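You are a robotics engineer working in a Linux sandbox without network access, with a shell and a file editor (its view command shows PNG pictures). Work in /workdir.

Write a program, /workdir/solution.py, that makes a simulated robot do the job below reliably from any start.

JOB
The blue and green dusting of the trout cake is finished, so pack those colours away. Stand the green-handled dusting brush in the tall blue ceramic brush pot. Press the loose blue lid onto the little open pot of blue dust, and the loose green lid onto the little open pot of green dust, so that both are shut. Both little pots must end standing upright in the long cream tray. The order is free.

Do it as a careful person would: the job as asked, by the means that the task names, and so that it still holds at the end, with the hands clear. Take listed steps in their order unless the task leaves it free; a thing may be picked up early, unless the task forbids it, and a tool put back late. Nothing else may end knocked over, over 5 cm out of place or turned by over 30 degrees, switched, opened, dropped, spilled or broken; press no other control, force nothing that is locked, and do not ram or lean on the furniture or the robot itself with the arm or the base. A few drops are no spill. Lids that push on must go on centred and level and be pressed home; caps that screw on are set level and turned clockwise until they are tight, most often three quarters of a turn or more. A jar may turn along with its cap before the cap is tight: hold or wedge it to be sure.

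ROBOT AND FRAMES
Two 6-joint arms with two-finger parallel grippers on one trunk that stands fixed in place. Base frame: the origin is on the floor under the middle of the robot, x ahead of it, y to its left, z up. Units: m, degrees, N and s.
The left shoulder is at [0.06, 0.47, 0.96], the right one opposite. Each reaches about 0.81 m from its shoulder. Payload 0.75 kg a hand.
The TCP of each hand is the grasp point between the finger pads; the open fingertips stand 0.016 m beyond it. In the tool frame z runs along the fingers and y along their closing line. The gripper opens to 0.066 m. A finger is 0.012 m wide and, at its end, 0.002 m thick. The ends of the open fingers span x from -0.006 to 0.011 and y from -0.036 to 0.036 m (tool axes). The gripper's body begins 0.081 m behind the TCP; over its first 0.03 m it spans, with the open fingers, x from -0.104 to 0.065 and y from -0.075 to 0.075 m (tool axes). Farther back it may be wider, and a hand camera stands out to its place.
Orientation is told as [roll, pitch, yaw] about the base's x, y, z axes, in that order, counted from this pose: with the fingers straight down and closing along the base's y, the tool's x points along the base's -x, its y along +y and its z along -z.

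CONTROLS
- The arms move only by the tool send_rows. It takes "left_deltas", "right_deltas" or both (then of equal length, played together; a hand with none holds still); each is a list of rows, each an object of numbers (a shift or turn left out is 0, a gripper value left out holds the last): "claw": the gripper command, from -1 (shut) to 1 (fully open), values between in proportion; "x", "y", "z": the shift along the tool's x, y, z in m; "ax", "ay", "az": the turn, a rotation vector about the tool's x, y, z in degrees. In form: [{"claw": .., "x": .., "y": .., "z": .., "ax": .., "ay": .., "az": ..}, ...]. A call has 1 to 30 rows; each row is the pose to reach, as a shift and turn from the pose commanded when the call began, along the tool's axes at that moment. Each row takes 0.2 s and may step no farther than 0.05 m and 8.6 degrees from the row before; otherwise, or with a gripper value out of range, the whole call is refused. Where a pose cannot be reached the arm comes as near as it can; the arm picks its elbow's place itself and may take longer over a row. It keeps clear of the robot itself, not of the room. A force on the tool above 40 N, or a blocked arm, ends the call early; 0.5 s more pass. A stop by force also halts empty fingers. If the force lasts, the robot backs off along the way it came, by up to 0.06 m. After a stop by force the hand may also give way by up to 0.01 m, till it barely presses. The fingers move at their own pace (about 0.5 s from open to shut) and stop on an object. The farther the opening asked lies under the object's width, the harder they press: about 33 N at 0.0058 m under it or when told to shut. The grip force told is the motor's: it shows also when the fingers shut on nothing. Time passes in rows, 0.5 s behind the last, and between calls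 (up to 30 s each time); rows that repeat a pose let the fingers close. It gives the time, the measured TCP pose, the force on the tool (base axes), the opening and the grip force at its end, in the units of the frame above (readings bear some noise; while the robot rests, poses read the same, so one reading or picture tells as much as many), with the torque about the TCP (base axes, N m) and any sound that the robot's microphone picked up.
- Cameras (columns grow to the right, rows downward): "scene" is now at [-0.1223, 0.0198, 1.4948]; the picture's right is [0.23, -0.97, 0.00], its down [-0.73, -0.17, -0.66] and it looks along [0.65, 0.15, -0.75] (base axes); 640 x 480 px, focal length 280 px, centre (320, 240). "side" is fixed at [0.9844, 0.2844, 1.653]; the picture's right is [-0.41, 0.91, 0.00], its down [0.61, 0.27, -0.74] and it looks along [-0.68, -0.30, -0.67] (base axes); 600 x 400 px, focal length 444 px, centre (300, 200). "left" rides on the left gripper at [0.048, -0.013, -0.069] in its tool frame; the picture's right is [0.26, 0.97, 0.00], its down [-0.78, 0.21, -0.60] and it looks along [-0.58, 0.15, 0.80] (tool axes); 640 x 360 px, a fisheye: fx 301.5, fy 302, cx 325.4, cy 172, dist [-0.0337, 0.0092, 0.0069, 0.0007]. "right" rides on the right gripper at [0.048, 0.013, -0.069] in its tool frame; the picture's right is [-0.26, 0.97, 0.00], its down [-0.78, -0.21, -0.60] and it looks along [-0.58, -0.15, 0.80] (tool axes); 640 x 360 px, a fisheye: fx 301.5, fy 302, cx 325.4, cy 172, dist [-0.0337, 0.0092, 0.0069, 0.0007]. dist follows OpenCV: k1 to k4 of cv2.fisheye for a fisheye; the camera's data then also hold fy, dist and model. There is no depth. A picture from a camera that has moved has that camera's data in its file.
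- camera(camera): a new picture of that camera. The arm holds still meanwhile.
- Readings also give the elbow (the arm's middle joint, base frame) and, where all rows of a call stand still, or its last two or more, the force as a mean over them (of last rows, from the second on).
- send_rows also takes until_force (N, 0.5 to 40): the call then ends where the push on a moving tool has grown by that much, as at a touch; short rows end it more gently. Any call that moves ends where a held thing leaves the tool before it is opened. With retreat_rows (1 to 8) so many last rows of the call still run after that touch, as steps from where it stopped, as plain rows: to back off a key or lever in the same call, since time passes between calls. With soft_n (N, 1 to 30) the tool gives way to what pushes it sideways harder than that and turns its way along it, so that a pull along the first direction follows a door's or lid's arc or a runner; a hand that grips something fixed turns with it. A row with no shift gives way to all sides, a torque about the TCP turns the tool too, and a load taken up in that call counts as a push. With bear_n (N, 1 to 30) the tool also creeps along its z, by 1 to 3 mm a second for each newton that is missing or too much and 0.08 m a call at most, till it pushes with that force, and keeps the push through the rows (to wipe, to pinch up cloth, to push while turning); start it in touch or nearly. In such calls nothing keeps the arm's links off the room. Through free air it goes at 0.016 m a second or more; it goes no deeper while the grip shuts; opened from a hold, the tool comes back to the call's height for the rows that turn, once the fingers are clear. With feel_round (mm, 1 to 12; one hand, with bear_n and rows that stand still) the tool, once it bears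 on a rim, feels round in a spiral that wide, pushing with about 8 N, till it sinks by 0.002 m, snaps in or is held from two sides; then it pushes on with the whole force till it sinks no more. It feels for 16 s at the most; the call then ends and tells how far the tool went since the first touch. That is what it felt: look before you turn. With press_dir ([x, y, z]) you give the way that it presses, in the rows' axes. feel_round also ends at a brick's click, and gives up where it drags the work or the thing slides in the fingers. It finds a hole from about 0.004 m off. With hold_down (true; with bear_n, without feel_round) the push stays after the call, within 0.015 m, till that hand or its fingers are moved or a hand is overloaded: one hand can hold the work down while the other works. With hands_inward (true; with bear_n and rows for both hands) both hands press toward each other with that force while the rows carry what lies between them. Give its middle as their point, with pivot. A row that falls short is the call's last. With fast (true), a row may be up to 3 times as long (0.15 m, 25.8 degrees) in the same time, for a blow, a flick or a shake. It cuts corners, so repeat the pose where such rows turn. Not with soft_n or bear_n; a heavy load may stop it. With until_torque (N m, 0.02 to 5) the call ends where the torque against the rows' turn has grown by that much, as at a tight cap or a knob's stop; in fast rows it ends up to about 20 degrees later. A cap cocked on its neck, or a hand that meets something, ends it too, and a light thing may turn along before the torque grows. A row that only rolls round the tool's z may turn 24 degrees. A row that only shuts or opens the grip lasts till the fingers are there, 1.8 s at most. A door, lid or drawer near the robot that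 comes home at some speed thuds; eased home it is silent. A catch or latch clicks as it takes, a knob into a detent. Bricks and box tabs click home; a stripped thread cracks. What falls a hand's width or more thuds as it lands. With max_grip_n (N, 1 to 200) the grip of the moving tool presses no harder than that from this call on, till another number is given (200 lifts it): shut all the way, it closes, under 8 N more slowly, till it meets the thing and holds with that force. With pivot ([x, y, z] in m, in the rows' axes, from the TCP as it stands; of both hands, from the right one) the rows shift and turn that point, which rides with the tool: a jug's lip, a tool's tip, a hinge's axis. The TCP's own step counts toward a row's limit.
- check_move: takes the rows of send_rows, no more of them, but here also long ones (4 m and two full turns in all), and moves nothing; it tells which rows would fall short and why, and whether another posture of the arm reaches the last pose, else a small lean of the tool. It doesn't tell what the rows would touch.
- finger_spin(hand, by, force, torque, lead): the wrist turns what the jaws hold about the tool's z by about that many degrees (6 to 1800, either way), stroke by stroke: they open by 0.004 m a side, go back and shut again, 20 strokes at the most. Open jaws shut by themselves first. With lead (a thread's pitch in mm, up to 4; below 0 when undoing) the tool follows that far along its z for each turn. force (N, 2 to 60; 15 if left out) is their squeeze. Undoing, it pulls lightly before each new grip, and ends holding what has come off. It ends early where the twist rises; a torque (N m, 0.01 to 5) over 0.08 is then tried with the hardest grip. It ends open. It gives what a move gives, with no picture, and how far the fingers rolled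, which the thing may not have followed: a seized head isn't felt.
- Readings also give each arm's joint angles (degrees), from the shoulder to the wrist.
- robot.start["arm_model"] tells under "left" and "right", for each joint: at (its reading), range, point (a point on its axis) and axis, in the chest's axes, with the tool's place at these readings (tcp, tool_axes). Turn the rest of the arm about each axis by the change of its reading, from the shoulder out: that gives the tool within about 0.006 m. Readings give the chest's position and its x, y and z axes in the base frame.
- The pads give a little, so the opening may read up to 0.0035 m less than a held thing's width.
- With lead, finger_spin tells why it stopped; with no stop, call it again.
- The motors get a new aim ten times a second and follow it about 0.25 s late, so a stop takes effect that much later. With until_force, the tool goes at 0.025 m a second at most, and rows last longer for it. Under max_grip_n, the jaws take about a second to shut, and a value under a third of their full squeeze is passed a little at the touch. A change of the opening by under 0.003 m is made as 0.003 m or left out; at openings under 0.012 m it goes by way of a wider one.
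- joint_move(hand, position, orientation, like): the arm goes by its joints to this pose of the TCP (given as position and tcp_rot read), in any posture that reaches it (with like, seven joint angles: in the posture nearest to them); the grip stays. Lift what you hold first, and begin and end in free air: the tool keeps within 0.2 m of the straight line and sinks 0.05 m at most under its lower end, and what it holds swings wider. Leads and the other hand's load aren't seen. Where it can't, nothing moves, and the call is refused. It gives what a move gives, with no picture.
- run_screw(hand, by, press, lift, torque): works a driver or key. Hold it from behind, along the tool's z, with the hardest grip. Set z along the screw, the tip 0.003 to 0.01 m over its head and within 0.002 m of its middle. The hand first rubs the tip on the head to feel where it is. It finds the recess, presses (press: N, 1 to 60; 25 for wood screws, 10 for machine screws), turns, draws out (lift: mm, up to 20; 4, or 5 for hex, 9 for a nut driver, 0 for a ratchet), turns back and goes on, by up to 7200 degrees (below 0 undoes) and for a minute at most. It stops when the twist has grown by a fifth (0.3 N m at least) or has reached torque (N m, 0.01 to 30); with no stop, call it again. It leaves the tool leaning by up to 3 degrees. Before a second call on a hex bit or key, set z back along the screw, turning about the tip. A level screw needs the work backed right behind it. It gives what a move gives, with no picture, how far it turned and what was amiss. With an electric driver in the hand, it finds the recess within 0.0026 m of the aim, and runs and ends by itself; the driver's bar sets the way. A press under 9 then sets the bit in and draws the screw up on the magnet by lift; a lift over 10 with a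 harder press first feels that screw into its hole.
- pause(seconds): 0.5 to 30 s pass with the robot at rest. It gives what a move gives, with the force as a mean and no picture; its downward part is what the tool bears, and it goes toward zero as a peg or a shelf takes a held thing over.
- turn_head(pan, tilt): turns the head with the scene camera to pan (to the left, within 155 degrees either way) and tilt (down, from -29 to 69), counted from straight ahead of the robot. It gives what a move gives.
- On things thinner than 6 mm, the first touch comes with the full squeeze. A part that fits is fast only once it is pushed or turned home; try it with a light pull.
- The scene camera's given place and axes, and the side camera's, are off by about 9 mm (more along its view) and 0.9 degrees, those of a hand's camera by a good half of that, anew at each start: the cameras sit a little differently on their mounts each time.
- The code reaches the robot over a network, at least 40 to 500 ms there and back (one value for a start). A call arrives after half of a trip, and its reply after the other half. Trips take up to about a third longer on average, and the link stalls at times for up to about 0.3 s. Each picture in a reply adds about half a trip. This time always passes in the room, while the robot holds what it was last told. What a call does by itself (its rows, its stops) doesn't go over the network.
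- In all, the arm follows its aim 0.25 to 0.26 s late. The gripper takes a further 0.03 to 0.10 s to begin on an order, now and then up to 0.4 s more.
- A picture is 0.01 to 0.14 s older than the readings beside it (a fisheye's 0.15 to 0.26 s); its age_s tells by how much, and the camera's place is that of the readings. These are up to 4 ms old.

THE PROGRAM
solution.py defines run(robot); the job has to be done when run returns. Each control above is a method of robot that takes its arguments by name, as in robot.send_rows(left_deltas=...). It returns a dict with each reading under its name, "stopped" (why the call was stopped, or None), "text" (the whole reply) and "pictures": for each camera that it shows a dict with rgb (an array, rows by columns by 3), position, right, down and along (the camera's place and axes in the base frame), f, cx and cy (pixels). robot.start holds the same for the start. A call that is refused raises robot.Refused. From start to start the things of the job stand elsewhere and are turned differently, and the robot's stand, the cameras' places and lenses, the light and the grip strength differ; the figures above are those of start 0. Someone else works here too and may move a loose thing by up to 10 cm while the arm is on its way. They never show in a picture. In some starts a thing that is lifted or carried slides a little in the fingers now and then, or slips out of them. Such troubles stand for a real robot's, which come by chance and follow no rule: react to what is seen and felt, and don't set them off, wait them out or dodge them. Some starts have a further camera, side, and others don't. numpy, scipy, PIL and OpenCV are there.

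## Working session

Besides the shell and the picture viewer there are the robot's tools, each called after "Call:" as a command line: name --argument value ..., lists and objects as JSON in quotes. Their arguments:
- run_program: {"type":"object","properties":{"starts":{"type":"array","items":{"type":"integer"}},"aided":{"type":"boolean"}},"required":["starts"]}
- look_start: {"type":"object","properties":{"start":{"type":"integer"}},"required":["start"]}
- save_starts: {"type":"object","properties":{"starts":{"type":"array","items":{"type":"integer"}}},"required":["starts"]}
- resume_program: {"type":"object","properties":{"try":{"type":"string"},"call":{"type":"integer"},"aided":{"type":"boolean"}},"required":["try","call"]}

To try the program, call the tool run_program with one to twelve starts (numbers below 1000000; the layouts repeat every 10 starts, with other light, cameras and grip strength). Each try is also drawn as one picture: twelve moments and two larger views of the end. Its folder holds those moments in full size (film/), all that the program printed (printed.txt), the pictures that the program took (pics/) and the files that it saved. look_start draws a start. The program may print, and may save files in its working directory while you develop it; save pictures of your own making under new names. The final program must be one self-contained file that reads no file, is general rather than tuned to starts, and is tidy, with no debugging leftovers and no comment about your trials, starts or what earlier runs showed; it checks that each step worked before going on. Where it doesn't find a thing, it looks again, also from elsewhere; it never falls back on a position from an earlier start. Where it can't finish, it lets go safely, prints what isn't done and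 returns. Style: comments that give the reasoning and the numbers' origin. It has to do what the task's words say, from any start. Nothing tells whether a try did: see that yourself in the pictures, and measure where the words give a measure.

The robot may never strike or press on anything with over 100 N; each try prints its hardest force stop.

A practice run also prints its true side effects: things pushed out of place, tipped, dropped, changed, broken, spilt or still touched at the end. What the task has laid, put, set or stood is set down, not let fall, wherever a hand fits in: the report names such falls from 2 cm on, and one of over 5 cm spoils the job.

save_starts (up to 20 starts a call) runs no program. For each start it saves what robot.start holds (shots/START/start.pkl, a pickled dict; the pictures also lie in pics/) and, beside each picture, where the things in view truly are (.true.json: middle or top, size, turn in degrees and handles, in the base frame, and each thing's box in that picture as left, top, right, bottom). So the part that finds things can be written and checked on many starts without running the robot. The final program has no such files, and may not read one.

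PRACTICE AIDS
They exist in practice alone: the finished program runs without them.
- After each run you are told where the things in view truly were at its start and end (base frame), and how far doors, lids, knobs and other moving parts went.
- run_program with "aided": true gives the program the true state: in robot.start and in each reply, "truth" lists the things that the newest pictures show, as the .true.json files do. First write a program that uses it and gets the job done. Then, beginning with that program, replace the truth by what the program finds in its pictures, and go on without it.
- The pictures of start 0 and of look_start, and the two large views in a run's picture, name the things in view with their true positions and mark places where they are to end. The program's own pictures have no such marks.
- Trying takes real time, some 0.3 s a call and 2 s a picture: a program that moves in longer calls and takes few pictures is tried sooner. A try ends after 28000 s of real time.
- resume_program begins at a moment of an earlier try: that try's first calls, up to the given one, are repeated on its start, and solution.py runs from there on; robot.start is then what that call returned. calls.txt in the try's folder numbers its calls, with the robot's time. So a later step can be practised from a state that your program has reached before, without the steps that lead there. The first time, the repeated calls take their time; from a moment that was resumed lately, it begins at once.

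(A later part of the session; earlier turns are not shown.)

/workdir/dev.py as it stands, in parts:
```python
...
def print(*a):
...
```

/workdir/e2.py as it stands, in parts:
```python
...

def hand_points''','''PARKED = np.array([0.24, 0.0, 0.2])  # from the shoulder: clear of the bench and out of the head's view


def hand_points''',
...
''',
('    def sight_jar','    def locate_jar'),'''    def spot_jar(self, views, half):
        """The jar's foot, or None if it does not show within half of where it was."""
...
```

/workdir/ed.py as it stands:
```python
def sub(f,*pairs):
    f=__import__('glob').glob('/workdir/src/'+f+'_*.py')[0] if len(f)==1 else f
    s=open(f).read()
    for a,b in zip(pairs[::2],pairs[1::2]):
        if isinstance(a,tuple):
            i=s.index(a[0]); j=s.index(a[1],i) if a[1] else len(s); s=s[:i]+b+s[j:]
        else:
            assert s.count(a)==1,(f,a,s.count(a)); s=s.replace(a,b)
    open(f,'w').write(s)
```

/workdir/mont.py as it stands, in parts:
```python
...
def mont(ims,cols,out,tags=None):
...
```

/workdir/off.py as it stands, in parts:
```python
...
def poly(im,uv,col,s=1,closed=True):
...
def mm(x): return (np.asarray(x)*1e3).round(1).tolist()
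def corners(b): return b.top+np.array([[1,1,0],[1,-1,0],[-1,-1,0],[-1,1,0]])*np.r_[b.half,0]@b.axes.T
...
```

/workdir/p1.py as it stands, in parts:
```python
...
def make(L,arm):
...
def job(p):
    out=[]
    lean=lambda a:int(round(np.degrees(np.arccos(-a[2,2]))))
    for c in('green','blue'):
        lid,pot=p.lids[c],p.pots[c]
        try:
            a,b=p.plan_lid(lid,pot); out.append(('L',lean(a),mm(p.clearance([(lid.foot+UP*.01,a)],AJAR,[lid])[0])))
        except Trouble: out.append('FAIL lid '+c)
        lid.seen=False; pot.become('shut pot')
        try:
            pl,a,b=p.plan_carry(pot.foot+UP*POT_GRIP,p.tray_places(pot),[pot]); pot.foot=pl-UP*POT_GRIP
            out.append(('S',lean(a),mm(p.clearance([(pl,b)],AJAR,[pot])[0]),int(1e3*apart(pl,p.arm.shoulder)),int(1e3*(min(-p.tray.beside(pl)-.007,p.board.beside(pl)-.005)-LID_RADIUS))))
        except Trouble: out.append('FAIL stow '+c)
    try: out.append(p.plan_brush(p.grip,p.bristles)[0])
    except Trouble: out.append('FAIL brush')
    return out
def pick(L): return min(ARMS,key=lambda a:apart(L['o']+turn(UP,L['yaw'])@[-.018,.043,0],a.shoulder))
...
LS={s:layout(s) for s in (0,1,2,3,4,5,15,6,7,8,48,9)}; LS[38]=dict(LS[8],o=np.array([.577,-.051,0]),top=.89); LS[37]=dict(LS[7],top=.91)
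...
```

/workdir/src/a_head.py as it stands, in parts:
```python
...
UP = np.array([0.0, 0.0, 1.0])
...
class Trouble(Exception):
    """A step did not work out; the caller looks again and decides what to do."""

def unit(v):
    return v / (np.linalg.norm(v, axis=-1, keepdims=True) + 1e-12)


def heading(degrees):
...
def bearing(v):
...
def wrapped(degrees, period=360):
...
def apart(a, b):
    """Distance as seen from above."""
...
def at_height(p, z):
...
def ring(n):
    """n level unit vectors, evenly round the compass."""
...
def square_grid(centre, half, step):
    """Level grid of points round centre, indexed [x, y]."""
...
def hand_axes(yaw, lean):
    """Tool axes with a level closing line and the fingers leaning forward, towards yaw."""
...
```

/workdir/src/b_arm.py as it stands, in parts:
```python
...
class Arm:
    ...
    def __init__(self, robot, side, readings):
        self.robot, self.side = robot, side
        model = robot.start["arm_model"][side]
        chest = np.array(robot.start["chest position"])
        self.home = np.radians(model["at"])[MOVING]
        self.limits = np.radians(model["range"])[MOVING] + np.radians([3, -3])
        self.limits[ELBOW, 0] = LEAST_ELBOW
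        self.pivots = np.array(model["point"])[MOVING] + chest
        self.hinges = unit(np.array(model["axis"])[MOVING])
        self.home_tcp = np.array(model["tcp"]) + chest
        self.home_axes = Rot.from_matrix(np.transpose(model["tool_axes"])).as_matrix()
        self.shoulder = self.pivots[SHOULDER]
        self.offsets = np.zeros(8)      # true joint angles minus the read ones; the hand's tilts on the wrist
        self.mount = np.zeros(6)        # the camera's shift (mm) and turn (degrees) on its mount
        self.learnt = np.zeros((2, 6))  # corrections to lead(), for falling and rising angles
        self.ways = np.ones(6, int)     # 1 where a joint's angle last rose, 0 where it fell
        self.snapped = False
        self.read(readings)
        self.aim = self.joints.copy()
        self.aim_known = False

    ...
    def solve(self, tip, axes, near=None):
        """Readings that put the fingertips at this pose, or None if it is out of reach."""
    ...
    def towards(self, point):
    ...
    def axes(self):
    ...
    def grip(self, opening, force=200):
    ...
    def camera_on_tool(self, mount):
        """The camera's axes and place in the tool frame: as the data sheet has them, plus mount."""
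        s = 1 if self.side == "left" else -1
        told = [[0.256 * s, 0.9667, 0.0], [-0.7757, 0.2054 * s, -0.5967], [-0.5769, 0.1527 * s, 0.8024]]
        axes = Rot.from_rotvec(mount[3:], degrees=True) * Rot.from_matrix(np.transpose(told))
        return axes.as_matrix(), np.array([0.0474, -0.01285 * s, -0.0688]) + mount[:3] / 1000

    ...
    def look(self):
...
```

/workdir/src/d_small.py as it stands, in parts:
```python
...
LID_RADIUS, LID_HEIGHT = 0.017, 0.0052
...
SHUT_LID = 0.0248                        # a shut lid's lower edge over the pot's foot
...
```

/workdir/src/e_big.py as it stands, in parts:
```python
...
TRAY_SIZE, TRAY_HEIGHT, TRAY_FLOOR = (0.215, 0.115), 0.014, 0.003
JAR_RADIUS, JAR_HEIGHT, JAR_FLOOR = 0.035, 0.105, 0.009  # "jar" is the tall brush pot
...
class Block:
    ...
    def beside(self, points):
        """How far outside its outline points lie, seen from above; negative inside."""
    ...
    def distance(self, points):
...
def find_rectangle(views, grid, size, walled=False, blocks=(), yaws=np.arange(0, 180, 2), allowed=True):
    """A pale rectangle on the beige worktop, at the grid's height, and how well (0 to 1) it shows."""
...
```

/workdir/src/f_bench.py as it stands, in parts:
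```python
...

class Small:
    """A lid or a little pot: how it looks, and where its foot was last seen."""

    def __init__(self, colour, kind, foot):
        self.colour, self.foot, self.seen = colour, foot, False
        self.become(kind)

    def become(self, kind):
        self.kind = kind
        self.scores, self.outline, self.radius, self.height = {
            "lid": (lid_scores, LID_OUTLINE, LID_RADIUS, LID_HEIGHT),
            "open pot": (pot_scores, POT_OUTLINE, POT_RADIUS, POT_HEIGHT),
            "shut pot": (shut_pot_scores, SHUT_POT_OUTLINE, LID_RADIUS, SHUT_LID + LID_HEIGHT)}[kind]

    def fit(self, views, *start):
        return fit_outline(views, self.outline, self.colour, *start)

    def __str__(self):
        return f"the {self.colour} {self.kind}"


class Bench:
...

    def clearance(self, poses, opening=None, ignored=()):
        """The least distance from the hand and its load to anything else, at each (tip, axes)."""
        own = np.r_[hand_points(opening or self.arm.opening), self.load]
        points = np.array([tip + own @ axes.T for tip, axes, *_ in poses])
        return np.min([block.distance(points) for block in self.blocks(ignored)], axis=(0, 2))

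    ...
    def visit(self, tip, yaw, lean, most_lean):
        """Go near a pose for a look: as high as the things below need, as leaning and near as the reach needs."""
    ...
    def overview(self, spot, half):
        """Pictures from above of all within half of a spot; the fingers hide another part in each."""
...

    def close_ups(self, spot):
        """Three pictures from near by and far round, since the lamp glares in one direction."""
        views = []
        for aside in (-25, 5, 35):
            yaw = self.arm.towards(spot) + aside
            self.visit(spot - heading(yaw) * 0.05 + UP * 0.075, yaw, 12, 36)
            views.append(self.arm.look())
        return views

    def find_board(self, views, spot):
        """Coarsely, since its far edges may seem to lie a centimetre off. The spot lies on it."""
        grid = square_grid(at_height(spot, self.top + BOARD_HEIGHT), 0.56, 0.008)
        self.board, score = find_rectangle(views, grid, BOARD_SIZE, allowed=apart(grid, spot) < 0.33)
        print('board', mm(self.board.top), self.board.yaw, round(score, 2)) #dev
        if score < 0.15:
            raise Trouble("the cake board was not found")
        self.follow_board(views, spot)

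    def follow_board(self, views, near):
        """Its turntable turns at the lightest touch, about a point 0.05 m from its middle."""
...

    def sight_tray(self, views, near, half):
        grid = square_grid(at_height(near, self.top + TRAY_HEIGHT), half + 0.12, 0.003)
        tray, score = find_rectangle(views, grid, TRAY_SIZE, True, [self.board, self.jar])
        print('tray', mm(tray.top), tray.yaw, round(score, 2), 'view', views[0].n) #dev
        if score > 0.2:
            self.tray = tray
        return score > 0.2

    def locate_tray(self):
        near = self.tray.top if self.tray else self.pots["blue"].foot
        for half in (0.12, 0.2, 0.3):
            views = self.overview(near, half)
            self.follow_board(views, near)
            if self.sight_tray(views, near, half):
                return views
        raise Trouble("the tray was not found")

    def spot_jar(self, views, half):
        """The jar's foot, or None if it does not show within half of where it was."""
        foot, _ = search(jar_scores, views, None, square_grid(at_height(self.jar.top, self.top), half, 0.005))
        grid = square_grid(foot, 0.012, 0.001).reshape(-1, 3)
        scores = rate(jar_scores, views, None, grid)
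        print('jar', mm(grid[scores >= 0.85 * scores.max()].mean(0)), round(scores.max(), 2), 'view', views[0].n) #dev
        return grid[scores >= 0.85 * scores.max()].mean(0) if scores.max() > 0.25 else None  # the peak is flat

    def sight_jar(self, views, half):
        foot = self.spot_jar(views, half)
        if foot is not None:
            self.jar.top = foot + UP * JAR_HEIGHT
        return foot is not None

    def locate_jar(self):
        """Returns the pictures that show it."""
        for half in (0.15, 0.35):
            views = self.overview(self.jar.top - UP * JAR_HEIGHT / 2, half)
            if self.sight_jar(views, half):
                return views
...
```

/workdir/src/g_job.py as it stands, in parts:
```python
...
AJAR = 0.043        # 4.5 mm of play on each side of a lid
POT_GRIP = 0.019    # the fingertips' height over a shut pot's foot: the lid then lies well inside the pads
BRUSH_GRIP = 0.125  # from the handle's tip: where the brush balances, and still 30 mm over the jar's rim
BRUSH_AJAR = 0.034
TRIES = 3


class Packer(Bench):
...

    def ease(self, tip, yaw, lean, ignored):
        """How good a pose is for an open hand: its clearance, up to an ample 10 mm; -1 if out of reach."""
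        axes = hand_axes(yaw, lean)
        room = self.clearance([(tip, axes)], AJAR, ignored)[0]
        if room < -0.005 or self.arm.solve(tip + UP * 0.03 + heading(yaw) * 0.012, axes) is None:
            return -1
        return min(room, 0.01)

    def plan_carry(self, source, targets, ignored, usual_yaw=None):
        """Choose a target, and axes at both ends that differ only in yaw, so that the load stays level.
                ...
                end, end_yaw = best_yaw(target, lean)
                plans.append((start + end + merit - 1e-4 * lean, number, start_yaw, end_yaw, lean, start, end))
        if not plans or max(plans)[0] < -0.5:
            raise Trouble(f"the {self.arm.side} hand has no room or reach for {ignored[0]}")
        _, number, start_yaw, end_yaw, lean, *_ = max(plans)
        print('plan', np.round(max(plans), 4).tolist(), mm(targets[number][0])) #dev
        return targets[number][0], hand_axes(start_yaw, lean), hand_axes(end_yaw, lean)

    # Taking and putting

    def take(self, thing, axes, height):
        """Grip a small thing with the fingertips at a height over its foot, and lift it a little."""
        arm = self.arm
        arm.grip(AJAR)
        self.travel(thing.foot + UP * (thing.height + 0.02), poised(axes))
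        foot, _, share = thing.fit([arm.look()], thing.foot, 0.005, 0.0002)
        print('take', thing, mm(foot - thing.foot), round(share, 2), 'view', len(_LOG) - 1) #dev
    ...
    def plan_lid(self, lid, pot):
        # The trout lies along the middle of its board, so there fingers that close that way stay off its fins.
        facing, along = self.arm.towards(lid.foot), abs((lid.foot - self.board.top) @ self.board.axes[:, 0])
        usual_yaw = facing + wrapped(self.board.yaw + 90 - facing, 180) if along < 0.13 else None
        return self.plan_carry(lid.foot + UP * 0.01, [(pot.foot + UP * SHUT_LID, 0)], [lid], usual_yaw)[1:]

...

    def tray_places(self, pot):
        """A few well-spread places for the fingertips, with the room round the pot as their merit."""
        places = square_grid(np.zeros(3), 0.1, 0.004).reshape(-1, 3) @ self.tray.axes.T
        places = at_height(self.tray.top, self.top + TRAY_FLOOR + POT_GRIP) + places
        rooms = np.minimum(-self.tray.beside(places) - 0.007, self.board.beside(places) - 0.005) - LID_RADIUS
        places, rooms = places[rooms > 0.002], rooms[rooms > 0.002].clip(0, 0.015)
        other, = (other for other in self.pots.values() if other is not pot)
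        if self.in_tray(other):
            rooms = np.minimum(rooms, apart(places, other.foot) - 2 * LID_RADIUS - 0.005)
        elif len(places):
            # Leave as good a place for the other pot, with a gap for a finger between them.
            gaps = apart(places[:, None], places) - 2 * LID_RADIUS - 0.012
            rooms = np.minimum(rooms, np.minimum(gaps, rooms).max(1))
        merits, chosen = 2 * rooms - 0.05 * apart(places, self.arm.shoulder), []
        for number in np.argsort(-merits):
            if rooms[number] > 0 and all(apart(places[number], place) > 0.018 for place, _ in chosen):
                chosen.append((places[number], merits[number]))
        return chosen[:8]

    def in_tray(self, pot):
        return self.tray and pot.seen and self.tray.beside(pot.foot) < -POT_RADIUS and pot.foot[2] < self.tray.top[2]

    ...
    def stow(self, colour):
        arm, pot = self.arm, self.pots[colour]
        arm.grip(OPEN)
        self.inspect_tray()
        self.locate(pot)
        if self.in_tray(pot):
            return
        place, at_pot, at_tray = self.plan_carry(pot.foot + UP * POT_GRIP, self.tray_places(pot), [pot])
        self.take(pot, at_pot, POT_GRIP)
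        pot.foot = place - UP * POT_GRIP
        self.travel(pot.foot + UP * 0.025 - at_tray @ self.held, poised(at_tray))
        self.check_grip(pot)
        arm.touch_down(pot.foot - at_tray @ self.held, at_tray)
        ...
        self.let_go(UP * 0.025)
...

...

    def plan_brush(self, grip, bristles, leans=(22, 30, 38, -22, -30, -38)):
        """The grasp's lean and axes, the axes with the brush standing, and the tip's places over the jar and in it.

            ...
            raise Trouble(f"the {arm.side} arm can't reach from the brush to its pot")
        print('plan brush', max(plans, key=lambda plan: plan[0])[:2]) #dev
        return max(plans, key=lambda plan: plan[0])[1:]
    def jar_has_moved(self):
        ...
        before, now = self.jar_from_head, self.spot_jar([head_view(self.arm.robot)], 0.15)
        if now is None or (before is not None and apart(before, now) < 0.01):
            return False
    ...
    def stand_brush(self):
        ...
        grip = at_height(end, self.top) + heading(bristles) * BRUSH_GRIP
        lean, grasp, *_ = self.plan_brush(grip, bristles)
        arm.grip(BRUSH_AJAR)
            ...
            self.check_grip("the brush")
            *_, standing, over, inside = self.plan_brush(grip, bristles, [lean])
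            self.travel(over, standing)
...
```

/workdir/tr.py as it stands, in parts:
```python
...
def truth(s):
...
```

View /workdir/pics/m.png

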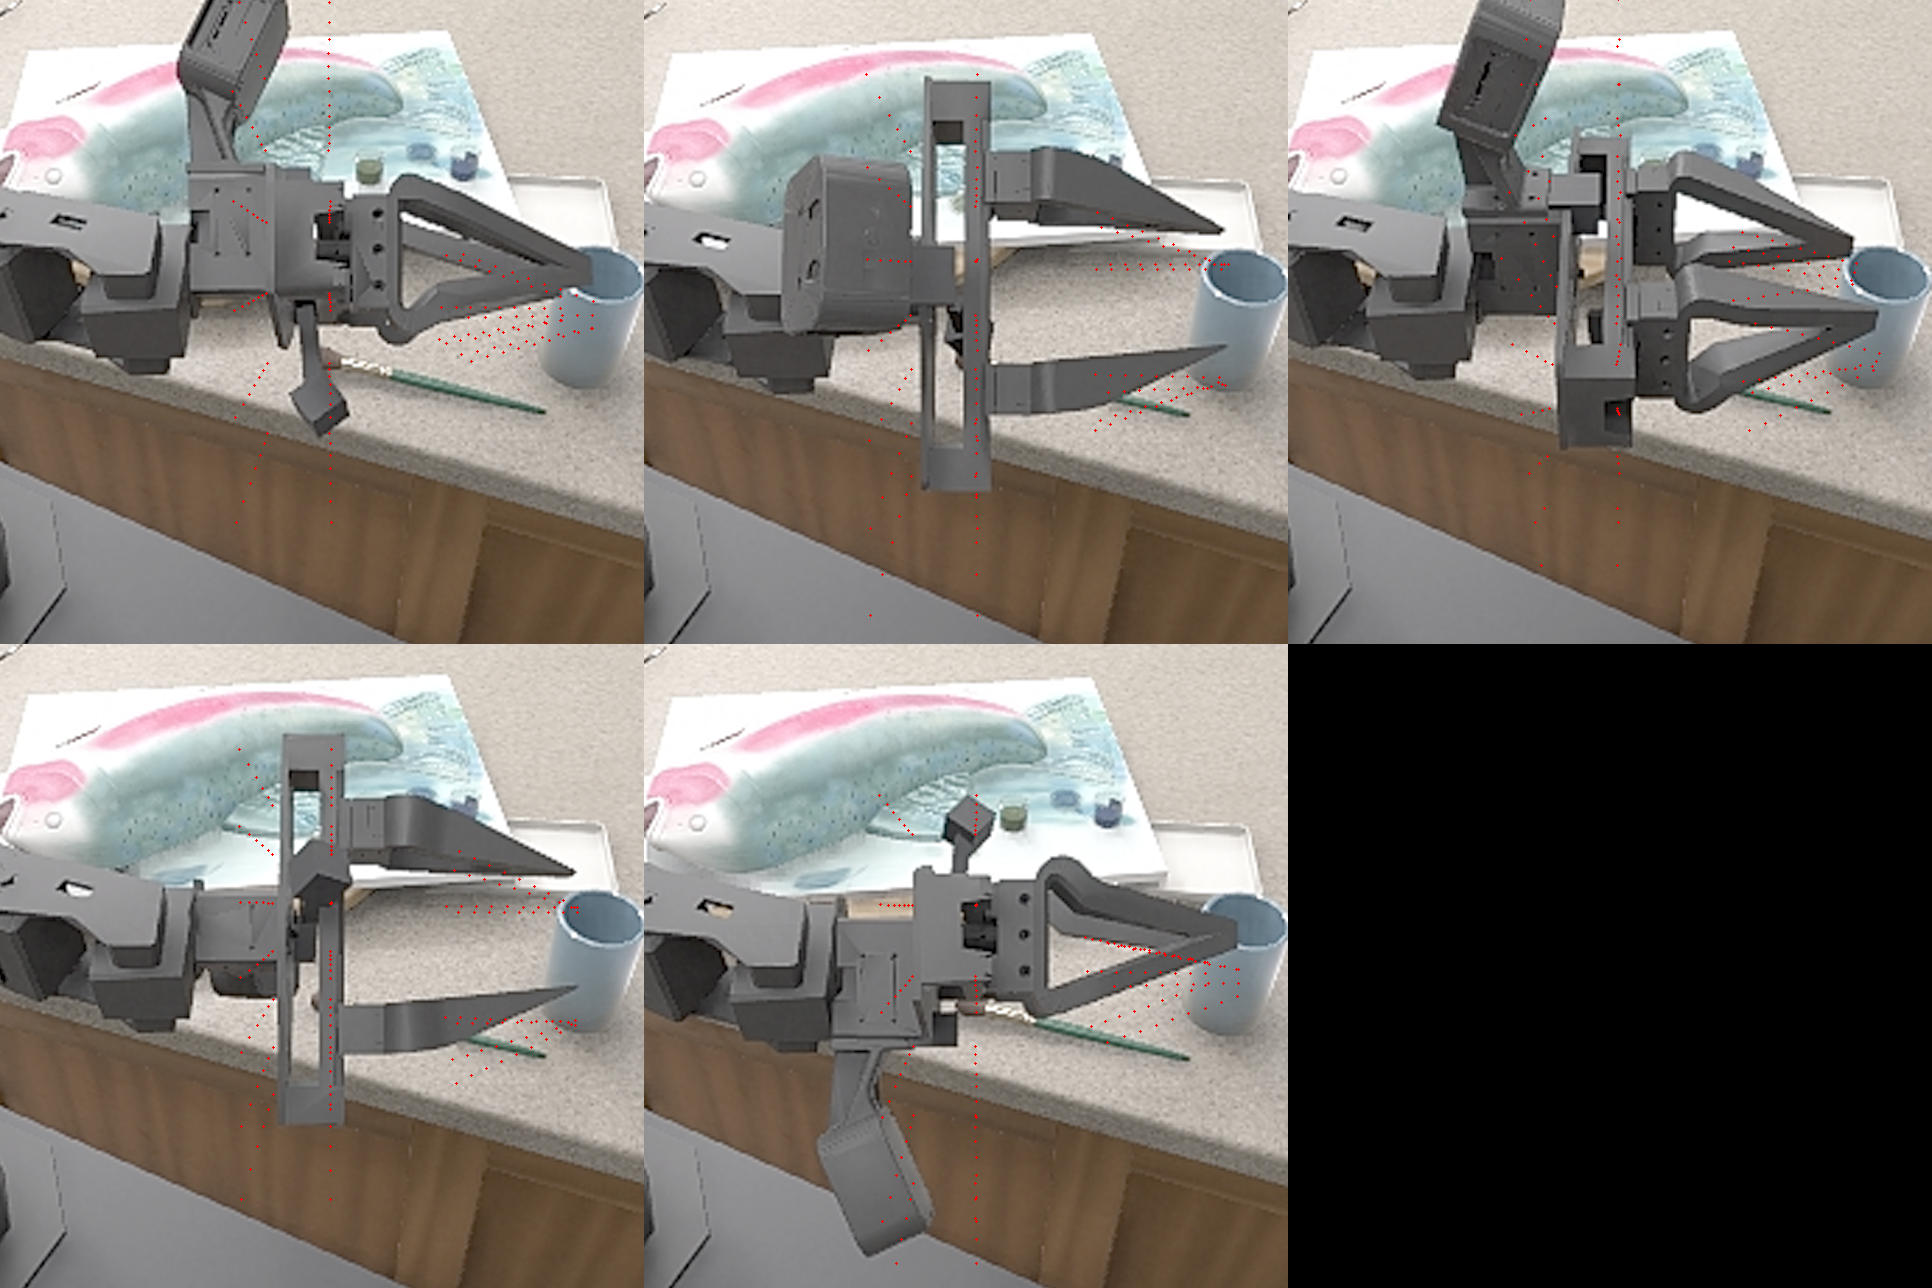

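```bash
cd /workdir && cat > e3.py <<'E'
from ed import sub
sub('f',('def hand_points','class Small'),'''def hand_points(opening, camera_side):
    """Points on the hand, from the fingertips in tool axes, as measured in the head's pictures of it."""
    fingers = [(x, y, -back) for back in np.arange(0, 0.05, 0.008)
               for x, y in ((-0.009 - 0.36 * back, 0.002), (-0.004, 0.002 + 0.3 * back),
                            (0.001 + 0.2 * back, 0.002 + 0.44 * back), (0.001 + 0.2 * back, 0))]
    fingers += itertools.product((-0.036, 0.024), (0.008, 0.029), [-0.07])
    rail = itertools.product((-0.032, 0.019), np.linspace(-0.078, 0.078, 9), (-0.091, -0.117))
    camera = [(x, y * camera_side, z) for x, z in ((0.059, -0.102), (0.046, -0.089)) for y in (0.002, 0.028)]
    bracket = itertools.product((-0.07, -0.11), (-0.026, 0.026), (-0.11, -0.16))
    wrist = [spoke * 0.048 - UP * back for spoke in ring(8) for back in (0.17, 0.22)]
    return np.array([(x, side * (opening / 2 + y), z) for x, y, z in fingers for side in (-1, 1)]
                    + [*rail, *camera, *bracket, *wrist])


''',
('    def clearance','        points = np.array([tip'),'''    def clearance(self, poses, opening=None, ignored=()):
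        """The least distance to anything else at each (tip, axes): of the hand as it is, or of an empty one this open."""
        own = hand_points(opening or self.arm.opening, self.arm.camera_side)
        own = own if opening else np.r_[own, self.load]
''',
('    def close_ups','    def find_board'),'''    def close_ups(self, spot, height=0.075):
        """Three pictures from far round a spot, since the lamp glares in one direction."""
        views = []
        for aside in (-25, 5, 35):
            yaw = self.arm.towards(spot) + aside
            self.visit(spot + (UP - heading(yaw) * 2 / 3) * height, yaw, 12, 40)
            views.append(self.arm.look())
        return views

''',
('    def sight_tray','    def spot_jar'),'''    def sight_tray(self, views, near, half):
        """Much of it lies under the board, so another place must show clearly better than the known one."""
        grid, blocks = square_grid(at_height(near, self.top + TRAY_HEIGHT), half + 0.13, 0.003), [self.board, self.jar]
        tray, score = find_rectangle(views, grid, TRAY_SIZE, True, blocks, allowed=apart(grid, near) < half)
        print('tray', mm(tray.top), tray.yaw, round(score, 2), 'view', views[0].n) #dev
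        if self.tray:
            known, its_score = find_rectangle(views, grid, TRAY_SIZE, True, blocks, self.tray.yaw + np.arange(-2, 3, 2),
                                              apart(grid, self.tray.top) < 0.007)
            print('  known', mm(known.top), known.yaw, round(its_score, 2)) #dev
            if 1.2 * its_score > score:
                tray, score = known, 1.5 * its_score
        if score > 0.25:
            self.tray = tray
        return score > 0.25

    def tray_floor(self):
        """Places on the tray's floor that the board does not overhang, and the room round a pot at each."""
        places = square_grid(np.zeros(3), 0.1, 0.0075).reshape(-1, 3) @ self.tray.axes.T
        places = places + at_height(self.tray.top, self.top + TRAY_FLOOR)
        rooms = np.minimum(-self.tray.beside(places) - 0.004, self.board.beside(places) - 0.002) - LID_RADIUS
        if rooms.max() < 0.002:
            raise Trouble("the board covers the tray")
        return places[rooms >= 0.002], rooms[rooms >= 0.002]

    def locate_tray(self):
        """Returns the pictures that show it."""
        near = self.tray_floor()[0].mean(0) if self.tray else self.pots["blue"].foot
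        views = self.close_ups(near, 0.17)
        for half in (0.18, 0.3):
            self.follow_board(views, near)
            if self.sight_tray(views, near, half):
                return views
            views = views + self.overview(near, half)
        raise Trouble("the tray was not found")

''')
sub('b','''        s = 1 if self.side == "left" else -1
        told = [[0.256 * s, 0.9667, 0.0], [-0.7757, 0.2054 * s, -0.5967], [-0.5769, 0.1527 * s, 0.8024]]
''','''        s = self.camera_side
        told = [[-0.256 * s, 0.9667, 0.0], [-0.7757, -0.2054 * s, -0.5967], [-0.5769, -0.1527 * s, 0.8024]]
''','-0.01285 * s','0.01285 * s',
'''        model = robot''','''        self.camera_side = -1 if side == "left" else 1  # along the tool's y
        model = robot''')
sub('g',('    def ease(self','    # Taking and putting'),'''    def best_pose(self, tip, lean, thing, usual=None):
        """The best axes for an open hand round a thing, and their merit; -1 if there is no room or reach.

        The merit is the clearance, up to an ample 10 mm, less 1 mm for each 20 degrees that the
        hand is turned from the arm's line, or for each 5 degrees from a usual yaw.
        """
        facing, asides = self.arm.towards(tip), np.arange(-70, 71, 10)
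        usual, strictness = (facing, 5e-5) if usual is None else (usual, 2e-4)
        poses = [(tip, hand_axes(usual + aside, lean)) for aside in asides]
        rooms = self.clearance(poses, AJAR, [thing]).clip(None, 0.01)
        merits, hover = rooms - strictness * abs(asides), tip + UP * 0.025 + heading(facing) * 0.004
        for best in np.argsort(-merits):
            if rooms[best] > -0.003 and self.arm.solve(hover, poses[best][1]) is not None:
                return merits[best], poses[best][1]
        return -1, None

    def plan_carries(self, thing, source, targets, usual_yaw=None):
        """For each target: a merit, and axes at both ends that differ only in yaw, so that the load stays level.

        The worse end counts most, and 15 degrees of lean cost as much as 1 mm of room.
        """
        starts = [(lean, *self.best_pose(source, lean, thing, usual_yaw)) for lean in range(10, 59, 4)]
        plans = []
        for target in targets:
            plan = -1, None, None
            for lean, start, at_source in starts:
                if 0.8 * start + 0.002 - lean / 15000 > max(plan[0], -0.5):  # else no end could make it the best
                    end, at_target = self.best_pose(target, lean, thing)
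                    merit = 0.8 * min(start, end) + 0.2 * max(start, end) - lean / 15000
                    if at_target is not None and merit > plan[0]:
                        plan = merit, at_source, at_target
            plans.append(plan)
        if all(plan[0] == -1 for plan in plans):
            raise OutOfReach(f"the {self.arm.side} hand has no room or reach for {thing}")
        return plans

''',
'''        return self.plan_carry(lid.foot + UP * 0.01, [(pot.foot + UP * SHUT_LID, 0)], [lid], usual_yaw)[1:]''',
'''        return self.plan_carries(lid, lid.foot + UP * 0.004, [pot.foot + UP * SHUT_LID], usual_yaw)[0][1:]''',
('    def tray_places','    def in_tray'),'''    def plan_stow(self, pot):
        """The pot's place in the tray, and the hand's axes at the pot and there."""
        places, rooms = self.tray_floor()
        plans = self.plan_carries(pot, pot.foot + UP * POT_GRIP, places + UP * POT_GRIP)
        merits = np.array([plan[0] for plan in plans]) + (rooms - 0.01).clip(None, 0) + 0.02 * rooms
        other, = (other for other in self.pots.values() if other is not pot)
        # The second pot needs a gap for a finger beside the first, and a place that is as good.
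        feet, their_merits = (other.foot[None], 1) if self.in_tray(other) else (places, merits.clip(-0.02))
        gaps = apart(places[:, None], feet) - 2 * LID_RADIUS
        pairs = np.minimum(merits[:, None], their_merits) + (gaps - 0.016).clip(None, 0) / 2 - 0.1 * (gaps < 0.004)
        best = (pairs.max(1) + 0.2 * merits).argmax()
        if self.in_tray(other) and gaps[best, 0] < 0.004:
            raise OutOfReach(f"the {self.arm.side} hand reaches no free place in the tray")
        print('plan', mm(places[best]), mm([plans[best][0], rooms[best]]), [round(np.degrees(np.arccos(-plans[best][1][2, 2])))]) #dev
        return places[best], *plans[best][1:]

''',
'''place, at_pot, at_tray = self.plan_carry(pot.foot + UP * POT_GRIP, self.tray_places(pot), [pot])''','place, at_pot, at_tray = self.plan_stow(pot)',
'pot.foot = place - UP * POT_GRIP','pot.foot = place',
('    def plan_brush','        print(\'plan brush'),'''    def plan_brush(self, grip, bristles, holds=BRUSH_HOLDS):
        """The hold, the axes with the brush lying and standing, and the fingertips' places over the jar and in it.

        The brush goes in slanting across the jar, as it will come to rest.
        """
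        arm, plans = self.arm, []
        floor = self.jar.top + UP * (JAR_FLOOR - JAR_HEIGHT)
        for (way, lean), slant, yaw in itertools.product(holds, (12, 20), range(0, 360, 15)):
            grasp, standing = hand_axes(bristles + 90 + 90 * way, way * lean), hand_axes(yaw, way * (lean + slant - 90))
            shaft = standing @ grasp.T @ heading(bristles)
            over = self.jar.top + UP * 0.015 + shaft * BRUSH_GRIP
            inside = floor + shaft * BRUSH_GRIP - at_height(shaft, 0) * JAR_HEIGHT / 2
            poses = [(grip + UP * 0.03, grasp), (over, standing), (inside, standing), (grip, grasp)]
            joints = list(itertools.takewhile(lambda angles: angles is not None, (arm.solve(*pose) for pose in poses)))
            if len(joints) == len(poses):
                room = self.clearance(poses[:3], BRUSH_AJAR).clip(None, 0.015).sum()
                merit = room + 0.005 * way - 0.002 * abs(joints[1] - joints[0]).max() - 3e-4 * abs(lean - 30)
                plans.append((merit, (way, lean), grasp, standing, over, inside))
        if not plans:
            raise OutOfReach(f"the {arm.side} arm can't reach from the brush to its pot")
''',
'lean, grasp, *_ = self.plan_brush','hold, grasp, *_ = self.plan_brush','bristles, [lean])','bristles, [hold])',
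'''TRIES = 3
''','''# Either way round, the fingers lean towards the handle's tip by so many degrees. They lean the other
# way once the brush stands, so the hand needs to lie level at neither end.
BRUSH_HOLDS = list(itertools.product((1, -1), (0, 10, 20, 30, 38)))
TRIES = 3
''',
'apart(before, now) < 0.01','apart(before, now) < 0.018')
sub('a','''

def unit(v)''','''

class OutOfReach(Trouble):
    """This arm can't do the step as things stand; the other one may."""


def unit(v)''')
sub('p1.py','''pl,a,b=p.plan_carry(pot.foot+UP*POT_GRIP,p.tray_places(pot),[pot]); pot.foot=pl-UP*POT_GRIP''','''pl,a,b=p.plan_stow(pot); pot.foot=pl; pl=pl+UP*POT_GRIP''',
'-.007,p.board.beside(pl)-.005','-.004,p.board.beside(pl)-.002', "('L',lean(a),mm(p.clearance([(lid.foot+UP*.01,a)],AJAR,[lid])[0]))","('L',lean(a),int(wrapped(bearing(a[:,1])-p.board.yaw)),mm(p.clearance([(lid.foot+UP*.01,a)],AJAR,[lid])[0]))")
E
python3 e3.py && python3 p1.py
```

```text
0 ('L', 10, 0, 9.8) ('S', 10, 21.8, 577, 28) ('L', 42, -35, 3.8) ('S', 26, 17.0, 535, 21) (1, 30) 6
1 ('L', 10, 0, 9.8) ('S', 34, 12.1, 669, 11) ('L', 30, -39, 4.3) ('S', 42, 9.4, 673, 13) (1, 30) 7
2 ('L', 10, 0, 9.8) ('S', 10, 11.3, 521, 28) ('L', 10, -42, 4.3) ('S', 10, 14.3, 567, 19) (1, 30) 5
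3 ('L', 18, 0, 9.7) ('S', 30, 9.9, 633, 10) ('L', 46, -37, 5.2) ('S', 42, 10.0, 687, 11) (1, 30) 6
4 ('L', 10, 0, 9.8) ('S', 10, 21.8, 524, 34) ('L', 14, -45, 3.7) ('S', 10, 10.5, 574, 19) (1, 30) 7
5 ('L', 10, 0, 9.8) ('S', 30, 21.5, 653, 36) ('L', 18, -46, 3.9) ('S', 18, 9.5, 605, 13) (1, 30) 10
15 ('L', 10, 0, 9.8) ('S', 38, 9.6, 681, 14) ('L', 22, -35, 2.6) ('S', 54, 8.2, 734, 19) (1, 30) 9
6 ('L', 18, 0, 9.7) ('S', 18, 16.4, 580, 14) ('L', 34, -40, 5.5) ('S', 30, 12.4, 630, 13) (1, 30) 7
7 ('L', 22, 0, 9.6) ('S', 26, 7.7, 628, 4) ('L', 46, -37, 5.7) ('S', 38, -1.7, 661, 10) (1, 30) 5
8 ('L', 30, 0, 9.5) ('S', 30, 10.6, 641, 18) ('L', 34, 15, 9.0) ('S', 22, 11.0, 583, 14) (-1, 30) 5
48 ('L', 10, 0, 9.8) ('S', 46, -0.3, 714, 28) ('L', 42, -34, 3.1) ('S', 38, -0.7, 666, 9) (1, 30) 6
9 ('L', 10, 0, 9.8) ('S', 22, 12.2, 623, 21) ('L', 26, -38, 3.5) ('S', 22, 10.9, 610, 14) (1, 30) 7
38 ('L', 54, 0, 9.2) ('S', 46, 13.4, 695, 18) ('L', 54, 41, 6.9) ('S', 38, 12.9, 638, 14) (-1, 10) 3
37 ('L', 22, 0, 9.6) ('S', 26, 7.7, 628, 4) ('L', 46, -37, 5.7) ('S', 38, -1.7, 661, 10) (1, 30) 5
```

```bash
cd /workdir && python3 - <<'E'
from ed import sub
sub('g','AJAR = 0.043        # 4.5 mm','AJAR = 0.041        # 3.5 mm','self.arm.grip(self.width + 0.01)','self.arm.grip(AJAR)','''        self.width = 0.03
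''','')
E
cat > p2.py <<'E'
from p1 import *
ims=[]
for s in (7,48,15):
    L=LS[s]; p=make(L,pick(L))
    for t in p.lids.values(): t.seen=False
    for t in p.pots.values(): t.become('shut pot'); t.seen=False
    places,rooms=p.tray_floor(); im=np.full((600,600,3),255,np.uint8); c=p.tray.top; f=lambda P:(300-(np.array(P)-c)[...,1::-1]*2600)
    poly(im,f(corners(p.board)),(0,0,0)); poly(im,f(corners(p.tray)),(200,150,0))
    for pl,r in zip(places,rooms):
        m,a=max((p.best_pose(pl+UP*POT_GRIP,l,None) for l in range(10,59,4)),key=lambda x:x[0])
        if a is None: continue
        P=pl+UP*POT_GRIP+hand_points(AJAR,-1)@a.T; D=np.array([b.distance(P) for b in p.blocks()]); i,j=np.unravel_index(D.argmin(),D.shape)
        cv2.putText(im,str(int(round(D.min()*1e3))),tuple((f(pl)+[-6,4]).astype(int).tolist()),0,.35,(255,0,0) if j<56 else (0,150,0) if j<64 else (0,0,255))
    ims.append(im)
mont(ims,3,'pics/m.png')
E
python3 p2.py
```

```text
(no output)
```

View /workdir/pics/m.png

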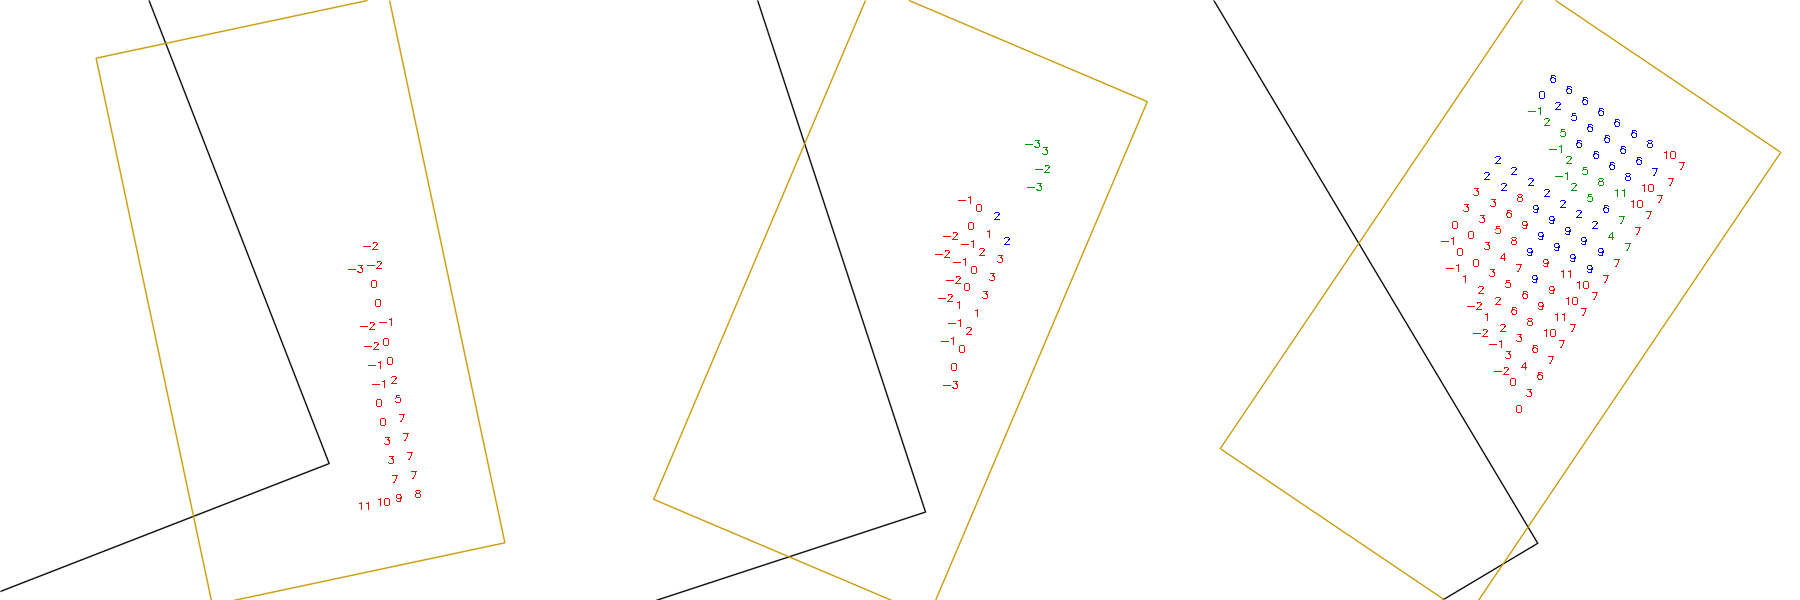

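Call:
save_starts --starts '[128,138,148,158,168,178,188,198,208,218,228,238,52,62,72,82,92,102,112,122]'

```text
shots/128: start.pkl, pics/000_scene.true.json, pics/000_right.true.json, pics/000_left.true.json, pics/000_side.true.json
shots/138: start.pkl, pics/000_scene.true.json, pics/000_right.true.json, pics/000_left.true.json, pics/000_side.true.json
shots/148: start.pkl, pics/000_scene.true.json, pics/000_right.true.json, pics/000_left.true.json, pics/000_side.true.json
shots/158: start.pkl, pics/000_scene.true.json, pics/000_right.true.json, pics/000_left.true.json, pics/000_side.true.json
shots/168: start.pkl, pics/000_scene.true.json, pics/000_right.true.json, pics/000_left.true.json, pics/000_side.true.json
shots/178: start.pkl, pics/000_scene.true.json, pics/000_right.true.json, pics/000_left.true.json, pics/000_side.true.json
shots/188: start.pkl, pics/000_scene.true.json, pics/000_right.true.json, pics/000_left.true.json, pics/000_side.true.json
shots/198: start.pkl, pics/000_scene.true.json, pics/000_right.true.json, pics/000_left.true.json, pics/000_side.true.json
shots/208: start.pkl, pics/000_scene.true.json, pics/000_right.true.json, pics/000_left.true.json, pics/000_side.true.json
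shots/218: start.pkl, pics/000_scene.true.json, pics/000_right.true.json, pics/000_left.true.json, pics/000_side.true.json
shots/228: start.pkl, pics/000_scene.true.json, pics/000_right.true.json, pics/000_left.true.json, pics/000_side.true.json
shots/238: start.pkl, pics/000_scene.true.json, pics/000_right.true.json, pics/000_left.true.json, pics/000_side.true.json
shots/52: start.pkl, pics/000_scene.true.json, pics/000_right.true.json, pics/000_left.true.json, pics/000_side.true.json
shots/62: start.pkl, pics/000_scene.true.json, pics/000_right.true.json, pics/000_left.true.json, pics/000_side.true.json
shots/72: start.pkl, pics/000_scene.true.json, pics/000_right.true.json, pics/000_left.true.json, pics/000_side.true.json
shots/82: start.pkl, pics/000_scene.true.json, pics/000_right.true.json, pics/000_left.true.json, pics/000_side.true.json
shots/92: start.pkl, pics/000_scene.true.json, pics/000_right.true.json, pics/000_left.true.json, pics/000_side.true.json
shots/102: start.pkl, pics/000_scene.true.json, pics/000_right.true.json, pics/000_left.true.json, pics/000_side.true.json
shots/112: start.pkl, pics/000_scene.true.json, pics/000_right.true.json, pics/000_left.true.json, pics/000_side.true.json
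shots/122: start.pkl, pics/000_scene.true.json, pics/000_right.true.json, pics/000_left.true.json, pics/000_side.true.json
```

Call:
save_starts --starts '[40,50,60,70,41,51,61,71,44,54,64,74,46,56,66,76,49,59,69,79]'

```text
shots/40: start.pkl, pics/000_scene.true.json, pics/000_right.true.json, pics/000_left.true.json, pics/000_side.true.json
shots/50: start.pkl, pics/000_scene.true.json, pics/000_right.true.json, pics/000_left.true.json, pics/000_side.true.json
shots/60: start.pkl, pics/000_scene.true.json, pics/000_right.true.json, pics/000_left.true.json, pics/000_side.true.json
shots/70: start.pkl, pics/000_scene.true.json, pics/000_right.true.json, pics/000_left.true.json, pics/000_side.true.json
shots/41: start.pkl, pics/000_scene.true.json, pics/000_right.true.json, pics/000_left.true.json, pics/000_side.true.json
shots/51: start.pkl, pics/000_scene.true.json, pics/000_right.true.json, pics/000_left.true.json, pics/000_side.true.json
shots/61: start.pkl, pics/000_scene.true.json, pics/000_right.true.json, pics/000_left.true.json, pics/000_side.true.json
shots/71: start.pkl, pics/000_scene.true.json, pics/000_right.true.json, pics/000_left.true.json, pics/000_side.true.json
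shots/44: start.pkl, pics/000_scene.true.json, pics/000_right.true.json, pics/000_left.true.json, pics/000_side.true.json
shots/54: start.pkl, pics/000_scene.true.json, pics/000_right.true.json, pics/000_left.true.json, pics/000_side.true.json
shots/64: start.pkl, pics/000_scene.true.json, pics/000_right.true.json, pics/000_left.true.json, pics/000_side.true.json
shots/74: start.pkl, pics/000_scene.true.json, pics/000_right.true.json, pics/000_left.true.json, pics/000_side.true.json
shots/46: start.pkl, pics/000_scene.true.json, pics/000_right.true.json, pics/000_left.true.json, pics/000_side.true.json
shots/56: start.pkl, pics/000_scene.true.json, pics/000_right.true.json, pics/000_left.true.json, pics/000_side.true.json
shots/66: start.pkl, pics/000_scene.true.json, pics/000_right.true.json, pics/000_left.true.json, pics/000_side.true.json
shots/76: start.pkl, pics/000_scene.true.json, pics/000_right.true.json, pics/000_left.true.json, pics/000_side.true.json
shots/49: start.pkl, pics/000_scene.true.json, pics/000_right.true.json, pics/000_left.true.json, pics/000_side.true.json
shots/59: start.pkl, pics/000_scene.true.json, pics/000_right.true.json, pics/000_left.true.json, pics/000_side.true.json
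shots/69: start.pkl, pics/000_scene.true.json, pics/000_right.true.json, pics/000_left.true.json, pics/000_side.true.json
shots/79: start.pkl, pics/000_scene.true.json, pics/000_right.true.json, pics/000_left.true.json, pics/000_side.true.json
```

```bash
cd /workdir && cat > k6.py <<'E'
from tr import *; import numpy as np,os,collections
D=collections.defaultdict(list)
for s in sorted(map(int,os.listdir('shots')),key=lambda s:(s%10,s)):
    T=truth(s); D[s%10,tuple(np.round(T['blue dust pot']['centre'][:2],2).tolist())].append(s)
for k,v in D.items(): print(k,v)
E
python3 k6.py
```

```text
(0, (0.62, 0.19)) [0, 10, 40, 50, 60, 70]
(1, (0.6, 0.23)) [1, 11, 41, 51, 61, 71]
(2, (0.57, -0.55)) [2, 12, 42, 52, 62, 72, 82, 92, 102, 112, 122]
(3, (0.63, 0.16)) [3, 13, 43, 53, 63]
(4, (0.56, 0.25)) [4, 14, 44, 54, 64, 74]
(5, (0.56, 0.27)) [5, 45, 65]
(5, (0.58, 0.17)) [15, 55]
(6, (0.65, 0.23)) [6, 16, 46, 76]
(6, (0.6, 0.18)) [56, 66]
(7, (0.66, 0.24)) [7, 17, 47, 57, 67, 77, 87]
(8, (0.57, -0.15)) [8, 18, 58, 68, 78, 88, 98, 108, 118, 128, 138, 148, 158, 168, 178, 188, 198, 218, 228, 238]
(8, (0.6, 0.15)) [48, 208]
(9, (0.58, 0.19)) [9, 19, 49, 59, 69, 79]
```

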